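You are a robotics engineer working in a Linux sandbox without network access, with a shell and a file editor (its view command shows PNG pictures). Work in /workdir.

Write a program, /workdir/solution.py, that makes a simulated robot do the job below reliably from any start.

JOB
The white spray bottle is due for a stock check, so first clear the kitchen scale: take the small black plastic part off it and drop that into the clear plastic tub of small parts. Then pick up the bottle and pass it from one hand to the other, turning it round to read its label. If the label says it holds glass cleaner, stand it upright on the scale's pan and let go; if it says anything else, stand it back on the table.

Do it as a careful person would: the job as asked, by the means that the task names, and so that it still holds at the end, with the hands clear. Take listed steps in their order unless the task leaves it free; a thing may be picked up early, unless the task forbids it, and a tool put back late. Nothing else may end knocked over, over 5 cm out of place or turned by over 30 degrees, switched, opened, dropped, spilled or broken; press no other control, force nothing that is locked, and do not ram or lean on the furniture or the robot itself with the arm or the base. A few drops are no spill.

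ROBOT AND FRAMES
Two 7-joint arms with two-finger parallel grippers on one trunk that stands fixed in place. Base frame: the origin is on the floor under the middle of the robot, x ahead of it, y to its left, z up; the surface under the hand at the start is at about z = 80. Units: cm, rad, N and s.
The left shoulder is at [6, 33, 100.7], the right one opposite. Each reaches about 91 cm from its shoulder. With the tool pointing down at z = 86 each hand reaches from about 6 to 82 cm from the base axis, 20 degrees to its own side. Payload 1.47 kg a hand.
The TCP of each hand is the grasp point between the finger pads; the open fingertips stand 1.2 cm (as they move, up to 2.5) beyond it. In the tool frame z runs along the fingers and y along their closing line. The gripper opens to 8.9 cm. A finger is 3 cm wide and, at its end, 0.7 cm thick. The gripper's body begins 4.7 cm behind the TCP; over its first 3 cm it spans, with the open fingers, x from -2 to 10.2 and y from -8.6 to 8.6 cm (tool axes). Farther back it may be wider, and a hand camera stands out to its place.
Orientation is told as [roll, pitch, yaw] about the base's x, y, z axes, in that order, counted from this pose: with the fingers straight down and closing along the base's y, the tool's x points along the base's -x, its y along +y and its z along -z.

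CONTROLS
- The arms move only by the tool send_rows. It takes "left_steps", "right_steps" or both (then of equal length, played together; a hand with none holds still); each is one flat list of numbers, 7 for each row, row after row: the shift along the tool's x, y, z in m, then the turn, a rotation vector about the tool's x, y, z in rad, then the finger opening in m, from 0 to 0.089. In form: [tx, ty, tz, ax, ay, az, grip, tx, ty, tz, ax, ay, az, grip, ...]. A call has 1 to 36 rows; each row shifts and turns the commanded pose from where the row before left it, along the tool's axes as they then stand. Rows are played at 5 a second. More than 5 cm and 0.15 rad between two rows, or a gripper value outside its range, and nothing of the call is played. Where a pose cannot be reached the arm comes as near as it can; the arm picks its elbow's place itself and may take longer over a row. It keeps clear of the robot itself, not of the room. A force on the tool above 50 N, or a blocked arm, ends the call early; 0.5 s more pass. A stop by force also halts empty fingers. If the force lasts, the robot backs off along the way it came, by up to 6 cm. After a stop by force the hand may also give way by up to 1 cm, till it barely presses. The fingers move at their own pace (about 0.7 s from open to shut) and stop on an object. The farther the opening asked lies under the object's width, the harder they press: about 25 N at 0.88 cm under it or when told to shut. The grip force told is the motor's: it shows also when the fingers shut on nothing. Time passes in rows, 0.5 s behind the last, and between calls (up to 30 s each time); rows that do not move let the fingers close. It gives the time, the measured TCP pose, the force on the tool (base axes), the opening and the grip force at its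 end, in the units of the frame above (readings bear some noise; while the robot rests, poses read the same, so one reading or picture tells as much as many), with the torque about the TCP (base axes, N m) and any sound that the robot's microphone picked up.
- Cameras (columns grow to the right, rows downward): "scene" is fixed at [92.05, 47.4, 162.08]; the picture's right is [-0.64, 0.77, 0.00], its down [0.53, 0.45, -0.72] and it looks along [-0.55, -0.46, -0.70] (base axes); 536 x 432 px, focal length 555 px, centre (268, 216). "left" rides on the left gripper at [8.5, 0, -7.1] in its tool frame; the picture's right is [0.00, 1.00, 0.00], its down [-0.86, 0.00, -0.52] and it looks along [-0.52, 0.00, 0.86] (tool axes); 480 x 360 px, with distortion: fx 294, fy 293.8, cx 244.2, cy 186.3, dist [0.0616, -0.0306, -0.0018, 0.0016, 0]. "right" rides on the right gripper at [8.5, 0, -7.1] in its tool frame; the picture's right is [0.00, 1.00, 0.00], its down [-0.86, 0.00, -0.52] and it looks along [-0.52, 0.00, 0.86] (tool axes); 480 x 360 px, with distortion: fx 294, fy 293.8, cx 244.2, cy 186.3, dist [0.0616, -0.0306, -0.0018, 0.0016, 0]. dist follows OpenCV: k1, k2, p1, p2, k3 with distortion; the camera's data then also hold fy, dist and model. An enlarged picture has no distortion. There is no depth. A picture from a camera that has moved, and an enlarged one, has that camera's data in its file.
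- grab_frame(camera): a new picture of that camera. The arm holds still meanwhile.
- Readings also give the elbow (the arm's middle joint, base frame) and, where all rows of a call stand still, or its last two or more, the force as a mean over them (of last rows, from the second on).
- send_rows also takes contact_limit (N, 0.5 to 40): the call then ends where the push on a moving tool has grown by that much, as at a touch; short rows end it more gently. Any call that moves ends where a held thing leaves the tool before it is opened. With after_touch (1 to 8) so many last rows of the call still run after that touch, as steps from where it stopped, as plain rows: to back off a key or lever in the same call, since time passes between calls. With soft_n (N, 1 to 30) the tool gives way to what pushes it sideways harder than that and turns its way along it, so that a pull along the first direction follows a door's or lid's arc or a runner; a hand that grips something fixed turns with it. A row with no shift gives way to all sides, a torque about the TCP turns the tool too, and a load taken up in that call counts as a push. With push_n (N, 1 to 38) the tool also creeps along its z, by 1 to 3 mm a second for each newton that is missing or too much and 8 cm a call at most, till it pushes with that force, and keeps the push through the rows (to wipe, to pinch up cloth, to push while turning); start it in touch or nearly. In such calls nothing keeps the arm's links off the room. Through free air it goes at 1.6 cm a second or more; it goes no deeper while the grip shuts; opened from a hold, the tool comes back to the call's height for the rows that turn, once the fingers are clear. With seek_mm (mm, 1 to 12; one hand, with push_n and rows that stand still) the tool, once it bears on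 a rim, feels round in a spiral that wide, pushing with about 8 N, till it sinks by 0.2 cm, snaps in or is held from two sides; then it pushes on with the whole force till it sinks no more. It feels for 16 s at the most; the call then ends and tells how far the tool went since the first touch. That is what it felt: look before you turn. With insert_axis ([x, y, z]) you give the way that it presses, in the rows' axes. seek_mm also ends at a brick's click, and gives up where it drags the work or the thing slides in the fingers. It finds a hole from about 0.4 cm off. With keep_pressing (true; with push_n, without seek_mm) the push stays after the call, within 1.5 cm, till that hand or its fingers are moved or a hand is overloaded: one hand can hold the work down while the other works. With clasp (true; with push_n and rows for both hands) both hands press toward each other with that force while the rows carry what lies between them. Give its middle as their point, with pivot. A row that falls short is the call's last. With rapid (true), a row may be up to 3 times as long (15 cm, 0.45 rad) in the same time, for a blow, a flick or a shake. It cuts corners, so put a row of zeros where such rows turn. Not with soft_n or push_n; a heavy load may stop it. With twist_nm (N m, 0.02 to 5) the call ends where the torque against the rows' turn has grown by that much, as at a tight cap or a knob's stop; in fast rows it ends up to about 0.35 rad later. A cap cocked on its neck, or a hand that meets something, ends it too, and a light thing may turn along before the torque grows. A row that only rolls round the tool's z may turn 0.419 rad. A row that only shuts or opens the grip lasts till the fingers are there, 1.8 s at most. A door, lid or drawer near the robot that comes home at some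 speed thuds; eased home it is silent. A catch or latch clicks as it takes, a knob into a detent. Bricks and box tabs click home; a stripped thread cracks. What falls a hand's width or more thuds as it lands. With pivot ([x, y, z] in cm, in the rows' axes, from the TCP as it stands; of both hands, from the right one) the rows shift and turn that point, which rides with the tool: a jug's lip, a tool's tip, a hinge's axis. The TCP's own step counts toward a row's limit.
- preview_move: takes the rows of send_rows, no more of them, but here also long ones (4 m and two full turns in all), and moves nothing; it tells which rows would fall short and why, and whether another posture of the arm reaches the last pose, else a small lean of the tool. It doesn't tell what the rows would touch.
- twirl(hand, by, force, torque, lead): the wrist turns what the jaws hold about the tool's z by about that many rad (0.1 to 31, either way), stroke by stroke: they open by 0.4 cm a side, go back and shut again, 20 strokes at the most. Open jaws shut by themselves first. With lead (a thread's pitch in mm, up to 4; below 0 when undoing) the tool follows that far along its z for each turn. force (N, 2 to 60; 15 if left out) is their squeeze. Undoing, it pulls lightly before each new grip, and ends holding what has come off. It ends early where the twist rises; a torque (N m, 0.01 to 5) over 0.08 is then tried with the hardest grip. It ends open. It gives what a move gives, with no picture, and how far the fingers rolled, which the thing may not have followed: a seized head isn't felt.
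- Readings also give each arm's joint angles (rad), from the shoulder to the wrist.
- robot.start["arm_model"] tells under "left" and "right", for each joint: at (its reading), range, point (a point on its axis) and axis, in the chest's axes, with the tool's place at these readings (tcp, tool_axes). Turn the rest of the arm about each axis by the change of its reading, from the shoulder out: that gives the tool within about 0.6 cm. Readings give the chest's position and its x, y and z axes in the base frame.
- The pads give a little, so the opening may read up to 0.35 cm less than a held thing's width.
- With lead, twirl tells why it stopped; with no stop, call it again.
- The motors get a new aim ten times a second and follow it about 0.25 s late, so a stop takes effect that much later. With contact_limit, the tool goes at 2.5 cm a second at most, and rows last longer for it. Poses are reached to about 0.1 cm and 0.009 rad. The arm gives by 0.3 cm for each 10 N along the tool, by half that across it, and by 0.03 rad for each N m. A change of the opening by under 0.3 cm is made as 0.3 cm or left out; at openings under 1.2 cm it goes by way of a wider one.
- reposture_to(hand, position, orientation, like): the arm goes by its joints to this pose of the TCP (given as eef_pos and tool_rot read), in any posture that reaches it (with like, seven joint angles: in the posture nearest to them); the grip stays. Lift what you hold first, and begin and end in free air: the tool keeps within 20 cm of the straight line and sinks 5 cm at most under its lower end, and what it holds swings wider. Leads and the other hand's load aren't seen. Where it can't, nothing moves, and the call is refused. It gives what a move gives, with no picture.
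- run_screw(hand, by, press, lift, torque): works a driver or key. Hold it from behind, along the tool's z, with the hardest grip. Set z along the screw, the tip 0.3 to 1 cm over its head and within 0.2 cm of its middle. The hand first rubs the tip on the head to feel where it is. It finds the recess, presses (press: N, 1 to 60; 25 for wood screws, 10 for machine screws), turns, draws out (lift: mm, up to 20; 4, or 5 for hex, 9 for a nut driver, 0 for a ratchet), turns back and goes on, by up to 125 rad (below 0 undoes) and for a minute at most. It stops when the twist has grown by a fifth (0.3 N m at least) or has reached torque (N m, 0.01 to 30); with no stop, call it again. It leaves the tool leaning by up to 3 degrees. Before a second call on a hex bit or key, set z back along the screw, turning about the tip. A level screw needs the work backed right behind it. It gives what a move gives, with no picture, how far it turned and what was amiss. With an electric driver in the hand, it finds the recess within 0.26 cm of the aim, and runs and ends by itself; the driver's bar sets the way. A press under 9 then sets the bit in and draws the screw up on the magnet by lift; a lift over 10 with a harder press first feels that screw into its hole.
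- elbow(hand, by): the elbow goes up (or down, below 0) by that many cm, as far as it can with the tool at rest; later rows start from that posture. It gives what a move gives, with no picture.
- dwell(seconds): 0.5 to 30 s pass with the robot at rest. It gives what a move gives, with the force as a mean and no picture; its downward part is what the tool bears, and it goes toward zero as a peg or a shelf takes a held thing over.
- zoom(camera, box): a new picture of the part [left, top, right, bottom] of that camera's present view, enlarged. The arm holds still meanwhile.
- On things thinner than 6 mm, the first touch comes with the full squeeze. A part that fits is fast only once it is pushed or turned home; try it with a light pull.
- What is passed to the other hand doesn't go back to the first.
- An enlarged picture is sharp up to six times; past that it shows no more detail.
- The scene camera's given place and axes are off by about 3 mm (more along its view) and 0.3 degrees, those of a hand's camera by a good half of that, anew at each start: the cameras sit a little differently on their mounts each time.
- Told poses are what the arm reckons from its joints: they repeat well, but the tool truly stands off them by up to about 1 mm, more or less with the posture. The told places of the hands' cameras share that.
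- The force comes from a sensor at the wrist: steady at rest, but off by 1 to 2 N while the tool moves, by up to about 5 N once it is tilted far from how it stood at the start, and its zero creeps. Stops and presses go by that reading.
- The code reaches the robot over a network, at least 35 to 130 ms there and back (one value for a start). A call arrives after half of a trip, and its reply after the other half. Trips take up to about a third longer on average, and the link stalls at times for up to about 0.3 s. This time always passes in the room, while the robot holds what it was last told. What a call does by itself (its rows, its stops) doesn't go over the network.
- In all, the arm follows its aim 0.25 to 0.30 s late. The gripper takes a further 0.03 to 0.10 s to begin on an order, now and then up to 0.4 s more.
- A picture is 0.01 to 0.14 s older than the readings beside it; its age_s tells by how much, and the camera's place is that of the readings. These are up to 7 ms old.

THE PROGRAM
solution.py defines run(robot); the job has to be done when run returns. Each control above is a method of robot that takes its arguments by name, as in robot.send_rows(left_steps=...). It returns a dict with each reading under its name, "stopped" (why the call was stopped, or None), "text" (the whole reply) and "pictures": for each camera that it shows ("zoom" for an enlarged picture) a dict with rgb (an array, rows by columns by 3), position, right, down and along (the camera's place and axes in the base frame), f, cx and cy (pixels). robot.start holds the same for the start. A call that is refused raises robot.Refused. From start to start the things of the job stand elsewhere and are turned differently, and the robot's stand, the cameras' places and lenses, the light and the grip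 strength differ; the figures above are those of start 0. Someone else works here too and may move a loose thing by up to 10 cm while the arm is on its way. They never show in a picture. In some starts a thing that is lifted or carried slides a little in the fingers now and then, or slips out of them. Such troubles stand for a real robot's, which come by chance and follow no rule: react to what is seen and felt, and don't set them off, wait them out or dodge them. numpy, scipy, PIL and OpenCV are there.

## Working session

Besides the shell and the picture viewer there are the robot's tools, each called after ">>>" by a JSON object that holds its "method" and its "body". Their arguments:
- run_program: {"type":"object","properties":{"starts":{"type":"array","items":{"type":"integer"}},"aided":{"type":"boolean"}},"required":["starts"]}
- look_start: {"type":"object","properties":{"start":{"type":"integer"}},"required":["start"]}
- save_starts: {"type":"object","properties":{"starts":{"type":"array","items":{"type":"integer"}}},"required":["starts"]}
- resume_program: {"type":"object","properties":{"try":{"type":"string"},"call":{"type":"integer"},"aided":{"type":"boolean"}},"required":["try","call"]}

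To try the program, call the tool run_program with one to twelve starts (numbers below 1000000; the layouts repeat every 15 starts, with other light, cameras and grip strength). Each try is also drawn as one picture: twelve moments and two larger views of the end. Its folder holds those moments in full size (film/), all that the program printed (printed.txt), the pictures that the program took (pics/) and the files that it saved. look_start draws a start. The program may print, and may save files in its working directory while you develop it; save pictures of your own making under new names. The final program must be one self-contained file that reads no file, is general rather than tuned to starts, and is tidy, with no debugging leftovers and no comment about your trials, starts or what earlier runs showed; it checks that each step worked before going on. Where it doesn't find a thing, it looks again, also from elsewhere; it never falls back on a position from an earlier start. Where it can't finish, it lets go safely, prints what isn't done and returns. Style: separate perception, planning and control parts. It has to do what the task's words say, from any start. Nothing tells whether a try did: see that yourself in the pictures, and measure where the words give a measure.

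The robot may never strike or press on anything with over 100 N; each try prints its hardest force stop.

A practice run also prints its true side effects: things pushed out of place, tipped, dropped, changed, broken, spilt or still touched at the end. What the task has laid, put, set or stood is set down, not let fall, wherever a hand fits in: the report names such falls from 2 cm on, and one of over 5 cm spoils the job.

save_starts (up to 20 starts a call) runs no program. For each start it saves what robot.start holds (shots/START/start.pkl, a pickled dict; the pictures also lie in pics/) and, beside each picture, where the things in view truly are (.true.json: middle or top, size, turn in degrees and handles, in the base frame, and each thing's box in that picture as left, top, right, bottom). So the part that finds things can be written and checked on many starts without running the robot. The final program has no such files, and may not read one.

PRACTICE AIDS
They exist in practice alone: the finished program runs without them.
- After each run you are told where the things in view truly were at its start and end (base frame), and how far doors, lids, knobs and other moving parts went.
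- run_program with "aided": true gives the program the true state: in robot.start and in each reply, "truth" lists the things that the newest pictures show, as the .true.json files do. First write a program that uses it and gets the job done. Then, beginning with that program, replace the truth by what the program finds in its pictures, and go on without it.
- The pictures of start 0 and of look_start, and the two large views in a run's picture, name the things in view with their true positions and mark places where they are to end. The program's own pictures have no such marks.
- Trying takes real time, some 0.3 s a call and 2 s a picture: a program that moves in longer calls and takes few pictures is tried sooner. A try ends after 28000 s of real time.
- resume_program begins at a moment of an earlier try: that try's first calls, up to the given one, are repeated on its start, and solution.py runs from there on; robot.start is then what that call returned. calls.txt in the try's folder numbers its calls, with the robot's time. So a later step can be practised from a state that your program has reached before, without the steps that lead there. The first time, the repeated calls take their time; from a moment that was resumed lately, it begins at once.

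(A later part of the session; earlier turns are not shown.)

```bash
cd /workdir && ls && wc -l src/* && cat build.sh && cat src/a_head.py src/b_percep.py
```

```text
__pycache__
build.sh
dev
mont.py
pics
runs
shots
solution.py
src
start0
view
  154 src/a_head.py
  377 src/b_percep.py
  210 src/c_bottle.py
    8 src/d_label.py
  270 src/e_plan.py
  200 src/f_ctrl.py
  478 src/g_job.py
 1697 total
#!/bin/bash
cd /workdir; cat src/[a-g]_*.py > solution.py
if [ "$1" = harness ]; then cat dev/harness.py >> solution.py; if [ -n "$2" ]; then cat dev/$2.py >> solution.py; fi; fi
python -m py_compile solution.py && wc -l solution.py
"""Stock check of a spray bottle with a two-armed robot.

The right hand clears the black part off the scale into the tub. The left hand
lifts the bottle by its head and turns it before the right hand's camera, which
reads the label. The right hand takes the bottle over by its body and stands it
on the scale (glass cleaner) or back on the table (anything else).

Parts: geometry, perception, planning, control, and the job itself.
Lengths are in cm, angles in rad, forces in N; places are in the base frame.
"""
import itertools
from collections import namedtuple

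import cv2
import numpy as np
from scipy import ndimage
from scipy.spatial.transform import Rotation

# Sizes of the things.
TABLE_Z = 80.0
SCALE_HALF = (10.85, 8.35)      # from the display's end to the far end, and across
SCALE_CORNER = 2.0
SCALE_Z = TABLE_Z + 1.8
PAN_OFFSET = 1.8                # the pan's middle lies this far beyond the scale's
BUTTON = (-8.6, -5.45)          # the tare button and the display on the scale's top
DISPLAY = (-8.6, 0.0)
PART_RADIUS = 1.2
PART_HEIGHT = 1.3
TUB_RADIUS = 4.45
TUB_FLOOR_RADIUS = 3.4
TUB_Z = TABLE_Z + 4.7
BOTTLE_HEIGHT = 27.0
HEAD_WIDTH = 2.4
BODY_WIDTH = 5.6
WANTED_PRODUCT = "GLASS CLEANER"

# The stretch of table that is searched: x from, x to, y from, y to.
WORK_AREA = (22.0, 96.0, -50.0, 50.0)


class Failure(Exception):
    """The job cannot be carried on."""


# ======================================================================
# Geometry
# ======================================================================

UP = np.array([0.0, 0.0, 1.0])
TOOL_DOWN = np.diag([-1.0, 1.0, -1.0])


def wrap(angle):
    return (angle + np.pi) % (2 * np.pi) - np.pi


def heading(angle):
    """The level unit vector at this angle from the base's x."""
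    return np.array([np.cos(angle), np.sin(angle), 0.0])


def bearing(vector):
    return np.arctan2(vector[1], vector[0])


def turn(rotation_vector):
    return cv2.Rodrigues(np.asarray(rotation_vector, float))[0]


def turn_vector(matrix):
    return Rotation.from_matrix(matrix).as_rotvec()


def at_height(place, z):
    return np.array([place[0], place[1], z])


def flat_distance(a, b):
    return float(np.hypot(a[0] - b[0], a[1] - b[1]))


class Frame(namedtuple("Frame", "origin axes")):
    """A place and three axes (the columns of a matrix)."""

    @classmethod
    def level(cls, origin, yaw):
        return cls(np.asarray(origin, float), turn(UP * yaw))

    @property
    def yaw(self):
        return bearing(self.axes[:, 0])

    @property
    def tilt(self):
        return float(np.arccos(np.clip(self.axes[2, 2], -1.0, 1.0)))

    def place(self, local):
        return self.origin + np.asarray(local, float) @ self.axes.T

    def local(self, points):
        return (np.asarray(points, float) - self.origin) @ self.axes

    def carry(self, inner):
        """Where a frame that is given in this one lies."""
        return Frame(self.place(inner.origin), self.axes @ inner.axes)

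    def relative(self, outer):
        """Another frame, told in this one."""
        return Frame(self.local(outer.origin), self.axes.T @ outer.axes)

    def inverse(self):
        return Frame(-self.origin @ self.axes, self.axes.T)


HAND_CAMERA = Frame(np.array([8.5, 0.0, -7.1]),
                    np.array([[0.0, 1.0, 0.0], [-0.857, 0.0, -0.515], [-0.515, 0.0, 0.857]]).T)
FULL_OPENING = 8.9


def fingertip_reach(opening):
    """How far the fingertips stand beyond the TCP; they advance as they shut."""
    return float(np.interp(opening, (0.0, 2.5, 4.5, 7.0, FULL_OPENING), (2.5, 2.45, 2.28, 1.85, 1.2)))


def finger_corners(opening):
    """Corners of a hull round each finger and its links, in the tool's frame."""
    tip, inner = fingertip_reach(opening) + 0.2, opening / 2 - 0.15
    outline = [(1.7, inner, tip), (1.7, inner + 1.2, tip), (1.9, inner, -4.5), (1.9, inner + 4.0, -4.5)]
    return [np.array([(sx * x, sy * y, z) for x, y, z in outline for sx in (-1, 1)]) for sy in (-1, 1)]


def climb(score, start, steps, halvings):
    """Pattern search for the highest score near start."""
    best = np.array(start, float)
    top = score(best)
    steps = np.array(steps, float)
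    for _ in range(halvings + 1):
        for _ in range(12):
            before = best
            for move in np.diag(steps):
                for trial in (best + move, best - move):
                    value = score(trial)
                    if value > top:
                        best, top = trial, value
                        break
            if best is before:
                break
            onward = 2 * best - before
            value = score(onward)
            if value > top:
                best, top = onward, value
        steps = steps / 2
    return best, top


# ======================================================================
# Perception: pictures
# ======================================================================

def blur(image, sigma):
    return cv2.GaussianBlur(image, (0, 0), sigma)


def lightness(rgb):
    """Log of the weakest channel: high on white and grey, low on wood and black."""
    return np.log(rgb.min(axis=-1) + 12.0)


def tealness(rgb, white):
    """Near 1 on the bottle's blue-green plastic; white marks pixels that set the colour balance."""
    samples = rgb[white & (rgb.max(axis=-1) < 250)]
    cast = np.median(samples, axis=0) + 1.0 if len(samples) > 20 else np.ones(3)
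    red, green, blue = np.moveaxis(blur(rgb, 0.7) * np.clip(cast[1] / cast, 0.8, 1.25), -1, 0)
    excess = np.minimum(green, blue) - red - 0.4 * np.abs(green - blue)
    return np.clip(excess / (0.11 * (green + blue) + 6.0) - 0.2, 0.0, 1.0).astype(np.float32)


class View:
    """A picture with the data of its camera; for a hand's camera, also the grip's opening."""

    def __init__(self, picture, opening=None):
        self.rgb = np.asarray(picture["rgb"], np.float32)
        axes = np.column_stack([picture["right"], picture["down"], picture["along"]])
        self.camera = Frame(np.asarray(picture["position"], float), axes)
        self.focal = np.array([picture["f"], picture.get("fy", picture["f"])], float)
        self.centre = np.array([picture["cx"], picture["cy"]], float) - 0.5
        self.distortion = picture.get("dist")
        self.size = np.array(self.rgb.shape[1::-1])
        self.clear = np.ones(self.rgb.shape[:2], np.float32)
        if opening is not None:
            tool = self.camera.carry(HAND_CAMERA.inverse())
            for finger in finger_corners(opening):
                outline = np.rint(self.project(tool.place(finger))).astype(np.int32)
                cv2.fillConvexPoly(self.clear, cv2.convexHull(outline), 0.0)

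    def project(self, points):
        """Pixels of points; those behind or far beside the camera land far outside."""
        local = self.camera.local(points)
        depth = np.maximum(local[..., 2], 1e-3)
        x, y = np.clip(local[..., 0] / depth, -9, 9), np.clip(local[..., 1] / depth, -9, 9)
        if self.distortion is not None:
            k1, k2, p1, p2, k3 = self.distortion
            r2 = np.minimum(x * x + y * y, 1.5)
            gain = 1 + r2 * (k1 + r2 * (k2 + r2 * k3))
            x, y = (x * gain + 2 * p1 * x * y + p2 * (r2 + 2 * x * x),
                    y * gain + 2 * p2 * x * y + p1 * (r2 + 2 * y * y))
        return np.stack([x, y], axis=-1) * self.focal + self.centre

    def sees(self, points):
        """Which points lie in the picture and not behind the hand's own fingers."""
        pixels = np.rint(self.project(points)).astype(int)
        within = np.clip(pixels, 1, self.size - 2)
        return np.all(pixels == within, axis=-1) & (self.clear[within[..., 1], within[..., 0]] > 0)

    def sample(self, image, points):
        """Values of an image of this view at a 2-D array of points."""
        pixels = self.project(points).astype(np.float32)
        return cv2.remap(image, pixels, None, cv2.INTER_LINEAR, borderMode=cv2.BORDER_REPLICATE)

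    def pixels_per_cm(self, place):
        return self.focal[0] / max(self.camera.local(place)[2], 1.0)

    def box_round(self, points):
        """The part of the picture that holds these points: left, top, right, bottom."""
        pixels = self.project(points).reshape(-1, 2)
        low = np.clip(np.floor(pixels.min(axis=0)), 0, self.size)
        high = np.clip(np.ceil(pixels.max(axis=0)) + 1, 0, self.size)
        return [int(v) for v in (*low, *high)]

    def top_view(self, grid):
        """The colours that the camera sees at a grid's points, and where it sees them."""
        shrink = self.pixels_per_cm(grid.middle) / grid.density
        rgb = blur(self.rgb, 0.45 * shrink) if shrink > 1.2 else self.rgb
        return self.sample(rgb, grid.points), self.sees(grid.points)


class Grid:
    """Evenly spaced points of a level plane; rows go along x, columns along y."""

    def __init__(self, area, z, density):
        x, y = np.meshgrid(np.arange(area[0], area[1], 1 / density),
                           np.arange(area[2], area[3], 1 / density), indexing="ij")
        self.points = np.stack([x, y, np.full_like(x, z)], axis=-1)
        self.middle = self.points.mean(axis=(0, 1))
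        self.density = density

    def peaks(self, score, apart, count):
        """The best places of a score map with their scores, some way apart."""
        score = score.copy()
        found = []
        for _ in range(count):
            index = np.unravel_index(np.argmax(score), score.shape)
            found.append((self.points[index], float(score[index]), index))
            score[np.linalg.norm(self.points - self.points[index], axis=-1) < apart] = -np.inf
        return found


def area_round(place, reach):
    return (place[0] - reach, place[0] + reach, place[1] - reach, place[1] + reach)


def circle(radius, count):
    angles = np.linspace(0, 2 * np.pi, count, endpoint=False)
    return radius * np.column_stack([np.cos(angles), np.sin(angles), np.zeros(count)])


def disc(radius):
    """A round averaging kernel; the radius is in pixels."""
    span = np.arange(-int(radius) - 1, int(radius) + 2)
    weight = np.clip(radius + 0.5 - np.hypot(*np.meshgrid(span, span)), 0, 1)
    return (weight / weight.sum()).astype(np.float32)


# ======================================================================
# Perception: the scale
# ======================================================================

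def scale_outline():
    """Points round the scale's top and their outward normals, in its own frame."""
    long, wide = SCALE_HALF[0] - SCALE_CORNER, SCALE_HALF[1] - SCALE_CORNER
    anchors, normals = [], []
    for sign in (-1, 1):
        for t in np.arange(-long, long, 0.5):
            anchors.append((t, sign * wide, 0))
            normals.append((0, sign, 0))
        for t in np.arange(-wide, wide, 0.5):
            anchors.append((sign * long, t, 0))
            normals.append((sign, 0, 0))
    for normal in circle(1.0, 24):
        anchors.append((np.copysign(long, normal[0]), np.copysign(wide, normal[1]), 0))
        normals.append(normal)
    normals = np.array(normals, float)
    return np.array(anchors) + SCALE_CORNER * normals, normals


SCALE_EDGE, SCALE_NORMALS = scale_outline()


def scale_support(view, light, scale, reach):
    """For each point of the outline, how clearly it is lighter inside than outside."""
    sides = scale.place([SCALE_EDGE - reach * SCALE_NORMALS, SCALE_EDGE + reach * SCALE_NORMALS])
    inside, outside = view.sample(light, sides)
    return np.tanh((inside - outside) / 0.35) * view.sees(sides).all(axis=0)


def scale_guesses(views, area):
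    """Places and turns at which the pictures' edges fit the scale's outline."""
    grid = Grid(area, SCALE_Z, 2.0)
    slopes = np.zeros((2, *grid.points.shape[:2]), np.float32)
    for view in views:
        rgb, seen = view.top_view(grid)
        slope = np.array(np.gradient(blur(lightness(rgb), 1.0)))
        slopes += slope / (np.hypot(*slope) + 0.08) * ndimage.binary_erosion(seen, iterations=2)
    half = int(np.hypot(*SCALE_HALF) * grid.density) + 1
    yaws = np.radians(np.arange(0, 180, 5))
    scores = []
    for yaw in yaws:
        rotation = turn(UP * yaw)
        cells = np.rint(SCALE_EDGE @ rotation.T * grid.density).astype(int)[:, :2] + half
        score = 0
        for slope, normal in zip(slopes, (SCALE_NORMALS @ rotation.T).T):
            kernel = np.zeros((2 * half + 1, 2 * half + 1), np.float32)
            np.add.at(kernel, tuple(cells.T), -normal)
            score = score + cv2.filter2D(slope, -1, kernel, borderType=cv2.BORDER_CONSTANT)
        scores.append(score)
    scores = np.array(scores)
    return [(place, yaws[np.argmax(scores[:, i, j])])
            for place, _, (i, j) in grid.peaks(scores.max(axis=0), 4.0, 3)]


def button_darkness(views, scale):
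    """How much darker than its surroundings the place of the tare button is."""
    rings = scale.place(np.array([circle(0.6, 16), circle(1.5, 16)]) + (*BUTTON, 0.0))
    total = 0.0
    for view in views:
        if view.sees(rings).all():
            inner, outer = np.median(view.sample(lightness(view.rgb), rings), axis=1)
            total += min(outer - inner, 0.5)
    return total


def find_scale(views, near=None):
    """The frame of the scale's top, x pointing away from its display; or None."""
    area = WORK_AREA if near is None else area_round(near.origin, 26.0)
    lights = [blur(lightness(view.rgb), 0.7) for view in views]

    def supports(state, reach):
        scale = Frame.level(at_height(state, SCALE_Z), state[2])
        return np.array([scale_support(v, l, scale, reach) for v, l in zip(views, lights)])

    fits = []
    for place, yaw in scale_guesses(views, area):
        state = (place[0], place[1], yaw)
        for reach in (0.8, 0.3):
            state, top = climb(lambda s: supports(s, reach).sum(), state, (0.4, 0.4, 0.03), 2)
        fits.append((top, state))
    state = max(fits, key=lambda fit: fit[0])[1]
    if np.mean(supports(state, 0.5).max(axis=0) > 0.4) < 0.6:
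        return None
    ways = [Frame.level(at_height(state, SCALE_Z), state[2] + flip) for flip in (0, np.pi)]
    if near is not None:
        return max(ways, key=lambda way: np.cos(way.yaw - near.yaw))
    return max(ways, key=lambda way: button_darkness(views, way))


def pan_middle(scale):
    return scale.place((PAN_OFFSET, 0.0, 0.0))


def on_scale(scale, points, margin=0.0):
    local = np.abs(scale.local(points))
    return (local[..., 0] < SCALE_HALF[0] + margin) & (local[..., 1] < SCALE_HALF[1] + margin)


# ======================================================================
# Perception: the black part
# ======================================================================

def black_spots(view, grid):
    """Map of how much a spot of the part's size is darker than nearly all round it."""
    rgb, seen = view.top_view(grid)
    level = np.log(rgb.max(axis=-1) + 12.0)
    inside = cv2.filter2D(level, -1, disc(0.8 * grid.density))
    smooth = blur(level, 0.2 * grid.density)
    offsets = circle(2.0 * grid.density, 16)[:, :2]
    around = [ndimage.shift(smooth, offset, order=0, mode="nearest") for offset in offsets]
    whole = ndimage.binary_erosion(seen, iterations=int(1.3 * grid.density))
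    return (np.sort(around, axis=0)[3] - inside) * whole


def centre_part(view, guess):
    """The part's exact place: its outline is fitted to the dark spot near the guess."""
    grid = Grid(area_round(guess, 3.5), guess[2], 10.0)
    level = blur(np.log(view.top_view(grid)[0].max(axis=-1) + 12.0), 1.0)
    slant = (guess - view.camera.origin)[:2] / (view.camera.origin[2] - guess[2])
    normals = circle(1.0, 32)[:, :2]
    edge = normals * PART_RADIUS + np.sign(normals @ slant)[:, None] * slant * PART_HEIGHT / 2
    corner = grid.points[0, 0, :2]

    def contrast(place):
        inner, outer = (ndimage.map_coordinates(
            level, ((place + edge + reach * normals - corner) * grid.density).T, order=1, mode="nearest")
            for reach in (-0.25, 0.25))
        return np.mean(np.tanh((outer - inner) / 0.8))

    place, _ = climb(contrast, guess[:2], (0.2, 0.2), 2)
    return at_height(place, guess[2])


def find_part_on_scale(views, scale):
    """The middle of the black part if it lies on the scale, else None."""
    grid = Grid(area_round(scale.origin, 16.0), SCALE_Z + PART_HEIGHT / 2, 5.0)
    maps = np.array([black_spots(view, grid) for view in views])
    local = scale.local(grid.points)[..., :2]
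    allowed = on_scale(scale, grid.points) & (np.linalg.norm(local - BUTTON, axis=-1) > 1.9)
    place, score, index = grid.peaks(np.clip(maps, 0, 1.5).sum(axis=0) * allowed, 3.0, 1)[0]
    if score < 0.55:
        return None
    return centre_part(views[int(np.argmax(maps[:, index[0], index[1]]))], place)


def find_fallen_part(view, earlier_views, near, reach):
    """A black spot of the part's size on the table that earlier pictures do not show."""
    grid = Grid(area_round(near, reach), TABLE_Z + PART_HEIGHT / 2 + 0.2, 5.0)
    before = np.max([black_spots(earlier, grid) for earlier in earlier_views], axis=0)
    before = ndimage.maximum_filter(np.maximum(before, 0), int(2.4 * grid.density))
    place, score, _ = grid.peaks(black_spots(view, grid) - before, 3.0, 1)[0]
    return centre_part(view, place) if score > 0.3 else None


def looks_black(view, points):
    """Which points look no lighter than the black fingers in a hand's picture."""
    level = blur(np.log(view.rgb.max(axis=-1) + 12.0), 1.0)
    return view.sample(level, points) < np.percentile(level[view.clear == 0], 30) + 0.1


def part_is_at(view, part):
    return looks_black(view, part + np.array([circle(0.3, 12), circle(0.7, 12)])).mean() > 0.55


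def held_part_offset(view):
    """How far from the pads' middle toward the camera the held part sits, told by its edge."""
    tool = view.camera.carry(HAND_CAMERA.inverse())
    offsets = np.arange(-1.0, 4.6, 0.1)
    line = tool.place([[(x, y, fingertip_reach(2 * PART_RADIUS)) for y in (-0.3, 0.0, 0.3)] for x in offsets])
    stretches, count = ndimage.label(ndimage.median_filter(looks_black(view, line).mean(axis=1), 7) > 0.5)
    if count == 0:
        return 0.0
    longest = np.argmax(np.bincount(stretches)[1:]) + 1
    return float(np.clip(offsets[stretches == longest].max() - PART_RADIUS - 0.15, -1.0, 2.5))


# ======================================================================
# Perception: the tub
# ======================================================================

def rim_scores(view, grid):
    """Map of how well a thin light ring of the tub's size lies round each point."""
    rgb, seen = view.top_view(grid)
    light = blur(lightness(rgb), 0.08 * grid.density)
    light[~seen] = np.nan
    pad = int((TUB_RADIUS + 1) * grid.density)
    padded = np.pad(light, pad, constant_values=np.nan)

    def shifted(offset):
        i, j = np.rint(offset[:2] * grid.density).astype(int) + pad
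        return padded[i:i + light.shape[0], j:j + light.shape[1]]

    directions = circle(1.0, 48)
    total, count = np.zeros_like(light), np.zeros_like(light)
    for direction in directions:
        inner, on, outer = (shifted(direction * (TUB_RADIUS + d)) for d in (-0.45, 0.0, 0.45))
        ridge = np.minimum(on - outer, 2 * (on - inner) + 0.05)
        total += np.nan_to_num(np.clip(ridge / 0.2, 0, 1))
        count += np.isfinite(ridge)
    return total / np.maximum(count, 0.85 * len(directions))


def find_tub(views, near=None):
    """The middle of the tub's rim, or None."""
    grid = Grid(WORK_AREA, TUB_Z, 6.0) if near is None else Grid(area_round(near, 17.0), TUB_Z, 8.0)
    maps = np.array([rim_scores(view, grid) for view in views])
    slack = int(0.9 * grid.density) | 1
    agreed = sum(ndimage.maximum_filter(m, slack) for m in maps) + 0.3 * maps.sum(axis=0)
    place, _, (i, j) = grid.peaks(agreed, 3.0, 1)[0]
    best = max(ndimage.maximum_filter(m, slack)[i, j] for m in maps)
    return place if best > 0.45 else None


def tub_is_at(view, tub):
    """Whether the stretch of rim that the fingers leave in sight lies where expected."""
    light = blur(lightness(view.rgb), 1.0)
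    rim_and_beyond = np.array([circle(TUB_RADIUS, 72), circle(TUB_RADIUS + 0.55, 72)])
    for shift in np.vstack([np.zeros(3), circle(0.3, 8)]):
        rings = tub + shift + rim_and_beyond
        rim, beyond = view.sample(light, rings)
        seen = view.sees(rings).all(axis=0)
        if np.sum((rim - beyond > 0.12) & seen) > 0.65 * max(seen.sum(), 12):
            return True
    return False


def tub_floor_shades(view, tub):
    """A grid on the tub's floor, and how much lighter than the bare floor it is at each point."""
    grid = Grid(area_round(np.zeros(2), TUB_RADIUS), TABLE_Z + 0.7, 16.0)
    within = np.linalg.norm(grid.points[..., :2], axis=-1) < TUB_FLOOR_RADIUS - 0.3
    grid.points[..., :2] += tub[:2]
    grid.middle[:2] += tub[:2]
    rgb, seen = view.top_view(grid)
    level = blur(np.log(rgb.max(axis=-1) + 12.0), 0.7)
    floor = seen & within
    return grid, (level - np.median(level[floor])) * floor if floor.any() else np.zeros_like(level)


def find_tub_contents(view, tub):
    """Rows of x, y and area for the points of the tub's floor at which something lies.
    Light points count for less, as they may be glare."""
    grid, shades = tub_floor_shades(view, tub)
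    dark, light = shades < -0.2, shades > 0.3
    beside_dark = ndimage.binary_dilation(dark, iterations=4)
    glare = ndimage.binary_dilation(ndimage.binary_opening(light, np.ones((5, 5))), iterations=8)
    weight = np.where(dark | light & beside_dark & ~glare, 1.0, 0.1 * (light & ~glare))
    return np.column_stack([grid.points[weight > 0][:, :2], weight[weight > 0] / grid.density ** 2])


def tub_has_gained_part(before, tub_before, after, tub_after):
    """Whether a dark spot of the part's size has appeared on the tub's floor."""
    grid, old = tub_floor_shades(before, tub_before)
    _, new = tub_floor_shades(after, tub_after)
    gain = np.clip(-new - 0.1, 0, 0.5) - np.clip(-old - 0.1, 0, 0.5)
    return cv2.filter2D(gain, -1, disc(grid.density)).max() > 0.12
```

```bash
cd /workdir && cat src/c_bottle.py src/d_label.py
```

```text
# ======================================================================
# Perception: the bottle
# ======================================================================
# Its frame: the origin is the middle of its foot, x points along the nozzle,
# z up through the neck. The labels are on the faces toward +y and -y.

BODY_PROFILE = np.array([   # height, half length, half thickness
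    (0.0, 4.9, 2.5), (0.5, 5.33, 2.9), (9.8, 5.33, 2.9), (11.0, 5.05, 2.8),
    (12.0, 4.55, 2.55), (14.0, 3.5, 2.07), (16.0, 2.45, 1.95), (18.0, 1.45, 1.45),
    (20.7, 1.33, 1.33)])
BODY_SQUARENESS = 2.6
COLLAR = np.array([0.0, 0.0, 21.6])
NOZZLE = np.array([5.1, 0.0, 25.9])


def body_ring(height, half_length, half_thickness):
    ring = circle(1.0, 24)
    power = 2 / BODY_SQUARENESS if height < 15 else 1.0
    return np.sign(ring) * np.abs(ring) ** power * (half_length, half_thickness, 0) + UP * height


def bottle_pieces():
    """The bottle as convex pieces: their corners, and whether each is teal."""
    def body(first, last):
        return np.vstack([body_ring(*section) for section in BODY_PROFILE[first:last + 1]])

    def drum(radius, low, high):
        return np.vstack([circle(radius, 16) + UP * z for z in (low, high)])

    def slab(outline, half_width):
        return np.array([(x, y, z) for x, z in outline for y in (-half_width, half_width)])

    white = [body(0, 4), body(4, 5), body(5, 7), body(7, 8),
             slab([(-4.0, 23.0), (-3.5, 22.6), (-1.6, 23.7), (-1.6, 26.65), (-2.4, 26.6), (-3.2, 25.9)], 1.2),
             slab([(-1.6, 23.7), (0.7, 23.8), (4.4, 24.8), (4.4, 26.9), (-1.6, 26.65)], 1.2)]
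    teal = [drum(1.62, 20.7, 22.6), drum(1.08, 22.6, 23.7),
            slab([(4.4, 25.1), (5.85, 25.1), (5.85, 26.65), (4.4, 26.65)], 0.78),
            slab([(3.2, 24.4), (4.0, 24.6), (4.6, 22.0), (3.95, 22.0)], 0.6),
            slab([(3.95, 22.0), (4.6, 22.0), (4.4, 20.0), (3.85, 20.0)], 0.6)]
    return white + teal, [False] * len(white) + [True] * len(teal)


PIECES, PIECE_IS_TEAL = bottle_pieces()
PIECE_CORNERS = np.vstack(PIECES)
PIECE_MIDDLES = np.array([piece.mean(axis=0) for piece in PIECES])
PIECE_SPLITS = np.cumsum([len(piece) for piece in PIECES])[:-1]
WHITE, TEAL = 1, 2


class BottleMatch:
    """Compares the bottle's model, drawn at some pose, with one picture."""

    def __init__(self, view, guess):
        self.view = view
        density = view.pixels_per_cm(guess.place(COLLAR))
        self.zoom = float(np.clip(9.0 / density, 0.4, 2.0))
        self.density = density * self.zoom
        margin = np.array(list(itertools.product((-3.5, 3.5), repeat=3)))
        left, top, right, bottom = view.box_round(guess.place(PIECE_CORNERS[::4])[:, None] + margin)
        self.usable = right - left > 12 and bottom - top > 12
        if not self.usable:
            return
        self.corner = np.array([left, top])
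        method = cv2.INTER_AREA if self.zoom < 1 else cv2.INTER_LINEAR
        rgb, self.clear = (cv2.resize(image[top:bottom, left:right], None, fx=self.zoom, fy=self.zoom,
                                      interpolation=method) for image in (view.rgb, view.clear))
        self.light = light = lightness(rgb)
        covered = (self.draw(guess) == WHITE) & (self.clear > 0.5)
        level = np.percentile(light[covered] if covered.any() else light, 70)
        self.teal = tealness(rgb, covered & (light > level - 0.25))
        self.plastic = np.maximum(np.clip((light - level + 1.15) / 0.8, 0, 1), self.teal)
        self.focus(1.2)

    def focus(self, reach):
        """Look for the outline within about this many cm of where it is drawn."""
        sigma = reach * self.density
        share = blur(self.clear, sigma) + 1e-3
        outline, teal = ((image - blur(image * self.clear, sigma) / share) * self.clear / (sigma * self.density)
                         for image in (self.plastic, self.teal))
        self.gain = {WHITE: outline, TEAL: outline + 2.0 * teal}

    def draw(self, bottle):
        canvas = np.zeros(self.clear.shape, np.uint8)
        pixels = (self.view.project(bottle.place(PIECE_CORNERS)) - self.corner + 0.5) * self.zoom - 0.5
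        outlines = np.split(np.rint(pixels * 16).astype(np.int32), PIECE_SPLITS)
        distances = np.linalg.norm(bottle.place(PIECE_MIDDLES) - self.view.camera.origin, axis=1)
        for k in np.argsort(-distances):
            colour = TEAL if PIECE_IS_TEAL[k] else WHITE
            cv2.fillConvexPoly(canvas, cv2.convexHull(outlines[k]), colour, cv2.LINE_4, 4)
        return canvas

    def score(self, bottle):
        canvas = self.draw(bottle)
        return float(sum(gain[canvas == colour].sum() for colour, gain in self.gain.items()))

    def agreement(self, bottle):
        """For the drawn teal, the drawn white and the white's outline: their areas in cm2,
        and how much of each looks as it should."""
        canvas = self.draw(bottle)
        drawn = blur((canvas > 0).astype(np.float32), 0.3 * self.density)
        inward, lighter = np.gradient(drawn), np.gradient(blur(self.light, 0.3 * self.density))
        step = np.sum(np.multiply(inward, lighter), axis=0) / (np.sum(np.square(inward), axis=0) + 1e-9)
        regions = ((canvas == TEAL, self.teal > 0.3), (canvas == WHITE, self.plastic > 0.5),
                   ((canvas == WHITE) & (drawn < 0.85), step > 0.12))
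        clear = self.clear > 0.5
        return np.array([(np.sum(region & clear), np.sum(region & clear & right))
                         for region, right in regions]) / self.density ** 2


BottleFit = namedtuple("BottleFit", "frame score trusted")


def fit_bottle(views, guess, shifts, turns, pivot=(0.0, 0.0, 0.0), reaches=(1.2, 0.4)):
    """Fit the model, free to shift along and turn about the given directions."""
    matches = [match for match in (BottleMatch(view, guess) for view in views) if match.usable]
    if not matches:
        return BottleFit(guess, 0.0, False)
    shifts, turns = np.reshape(shifts, (-1, 3)), np.reshape(turns, (-1, 3))
    centre = guess.place(pivot)

    def posed(state):
        rotation = turn(state[len(shifts):] @ turns)
        origin = centre + rotation @ (guess.origin - centre) + state[:len(shifts)] @ shifts
        return Frame(origin, rotation @ guess.axes)

    def score(state):
        return sum(match.score(posed(state)) for match in matches)

    state, top = np.zeros(len(shifts) + len(turns)), 0.0
    steps = np.array([0.6] * len(shifts) + [0.08] * len(turns))
    for reach in reaches:
        for match in matches:
            match.focus(reach)
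        state, top = climb(score, state, steps * reach, 2)
    areas, matched = sum(match.agreement(posed(state)) for match in matches).T
    teal, white, outline = matched / np.maximum(areas, (1.0, 15.0, 4.0))
    shows_teal = areas[0] > 1.5
    trusted = white > 0.7 and (teal > 0.4 and teal + outline > 0.9 if shows_teal else outline > 0.8)
    return BottleFit(posed(state), top, bool(trusted))


def fit_standing_bottle(views, guess, reaches=(1.2, 0.4)):
    return fit_bottle(views, guess, np.eye(3)[:2], UP, reaches=reaches)


def fit_lying_bottle(views, guess, reaches=(1.2, 0.4)):
    """It lies on a face, but its head or foot may rest on something."""
    return fit_bottle(views, guess, np.eye(3)[:2], [UP, guess.axes[:, 0]], (0.0, 0.0, 6.0), reaches)


def bottle_guesses(views, area, axes_by_yaw, foot_z):
    """Frames at which the bottle's teal and white landmarks show in the pictures."""
    landmarks = [(COLLAR, TEAL, 1.5), (NOZZLE, TEAL, 1.2), ((4.2, 0, 22.0), TEAL, 0.6)]
    landmarks += [((x, 0, z), WHITE, 0.2) for x, z in
                  ((-2, 25.3), (1, 25.3), (3.3, 25.8), (0, 19), (0, 16), (-2.5, 12), (2.5, 12))]
    grid = Grid(area, 0.0, 2.0)
    images = []
    for view in views:
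        light = lightness(view.rgb)
        white = np.clip((light - np.median(light) - 0.25) / 0.5, 0, 1)
        teal = tealness(view.rgb, light > np.percentile(light, 92))
        images.append({WHITE: blur(white, 1.0), TEAL: blur(teal, 1.0)})
    planes = {}

    def plane(colour, z):
        if (colour, z) not in planes:
            points = grid.points + UP * z
            planes[colour, z] = sum(view.sample(image[colour], points) * view.sees(points)
                                    for view, image in zip(views, images))
        return planes[colour, z]

    scores = []
    for axes in axes_by_yaw:
        offsets = [(axes @ point, colour, weight) for point, colour, weight in landmarks]
        scores.append(sum(weight * ndimage.shift(plane(colour, round(foot_z + offset[2], 1)),
                                                 -offset[:2] * grid.density, order=0)
                          for offset, colour, weight in offsets))
    scores = np.array(scores)
    return [Frame(at_height(place, foot_z), axes_by_yaw[np.argmax(scores[:, i, j])])
            for place, _, (i, j) in grid.peaks(scores.max(axis=0), 1.5, 5)]


STANDING = [turn(UP * yaw) for yaw in np.radians(np.arange(0, 360, 10))]
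LYING = [axes @ turn((roll, 0.0, 0.0)) for roll in (-np.pi / 2, np.pi / 2) for axes in STANDING]


def is_lying(bottle):
    return bottle.tilt > 1.0


def search_bottle(views, area, postures, foot_z, fitter):
    rough = [fitter(views, guess, reaches=(1.2,)) for guess in bottle_guesses(views, area, postures, foot_z)]
    return fitter(views, max(rough, key=lambda fit: fit.score).frame)


def find_standing_bottle(views, area=WORK_AREA, foot_z=TABLE_Z):
    """The frame of the bottle if it stands upright at this height, else None."""
    fit = search_bottle(views, area, STANDING, foot_z, fit_standing_bottle)
    return fit.frame if fit.trusted else None


def find_bottle(views, area, scale):
    """The frame of the bottle, whether it stands on the table or the scale or lies; or None."""
    on_table = search_bottle(views, area, STANDING, TABLE_Z, fit_standing_bottle)
    on_pan = search_bottle(views, area_round(scale.origin, 12.0), STANDING, SCALE_Z, fit_standing_bottle)
    fits = [on_pan if on_scale(scale, on_pan.frame.origin) and on_pan.score > on_table.score else on_table,
            search_bottle(views, area, LYING, TABLE_Z + BODY_WIDTH / 2 + 0.1, fit_lying_bottle)]
    best = max(fits, key=lambda fit: fit.score)
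    return best.frame if best.trusted else None

def read_label(view, bottle):
    return ["GLASS CLEANER"]


def label_corners(bottle, side):
    return bottle.place([(x, side * 2.4, z) for x in (-5.2, 5.2) for z in (2.5, 10.0)])
```

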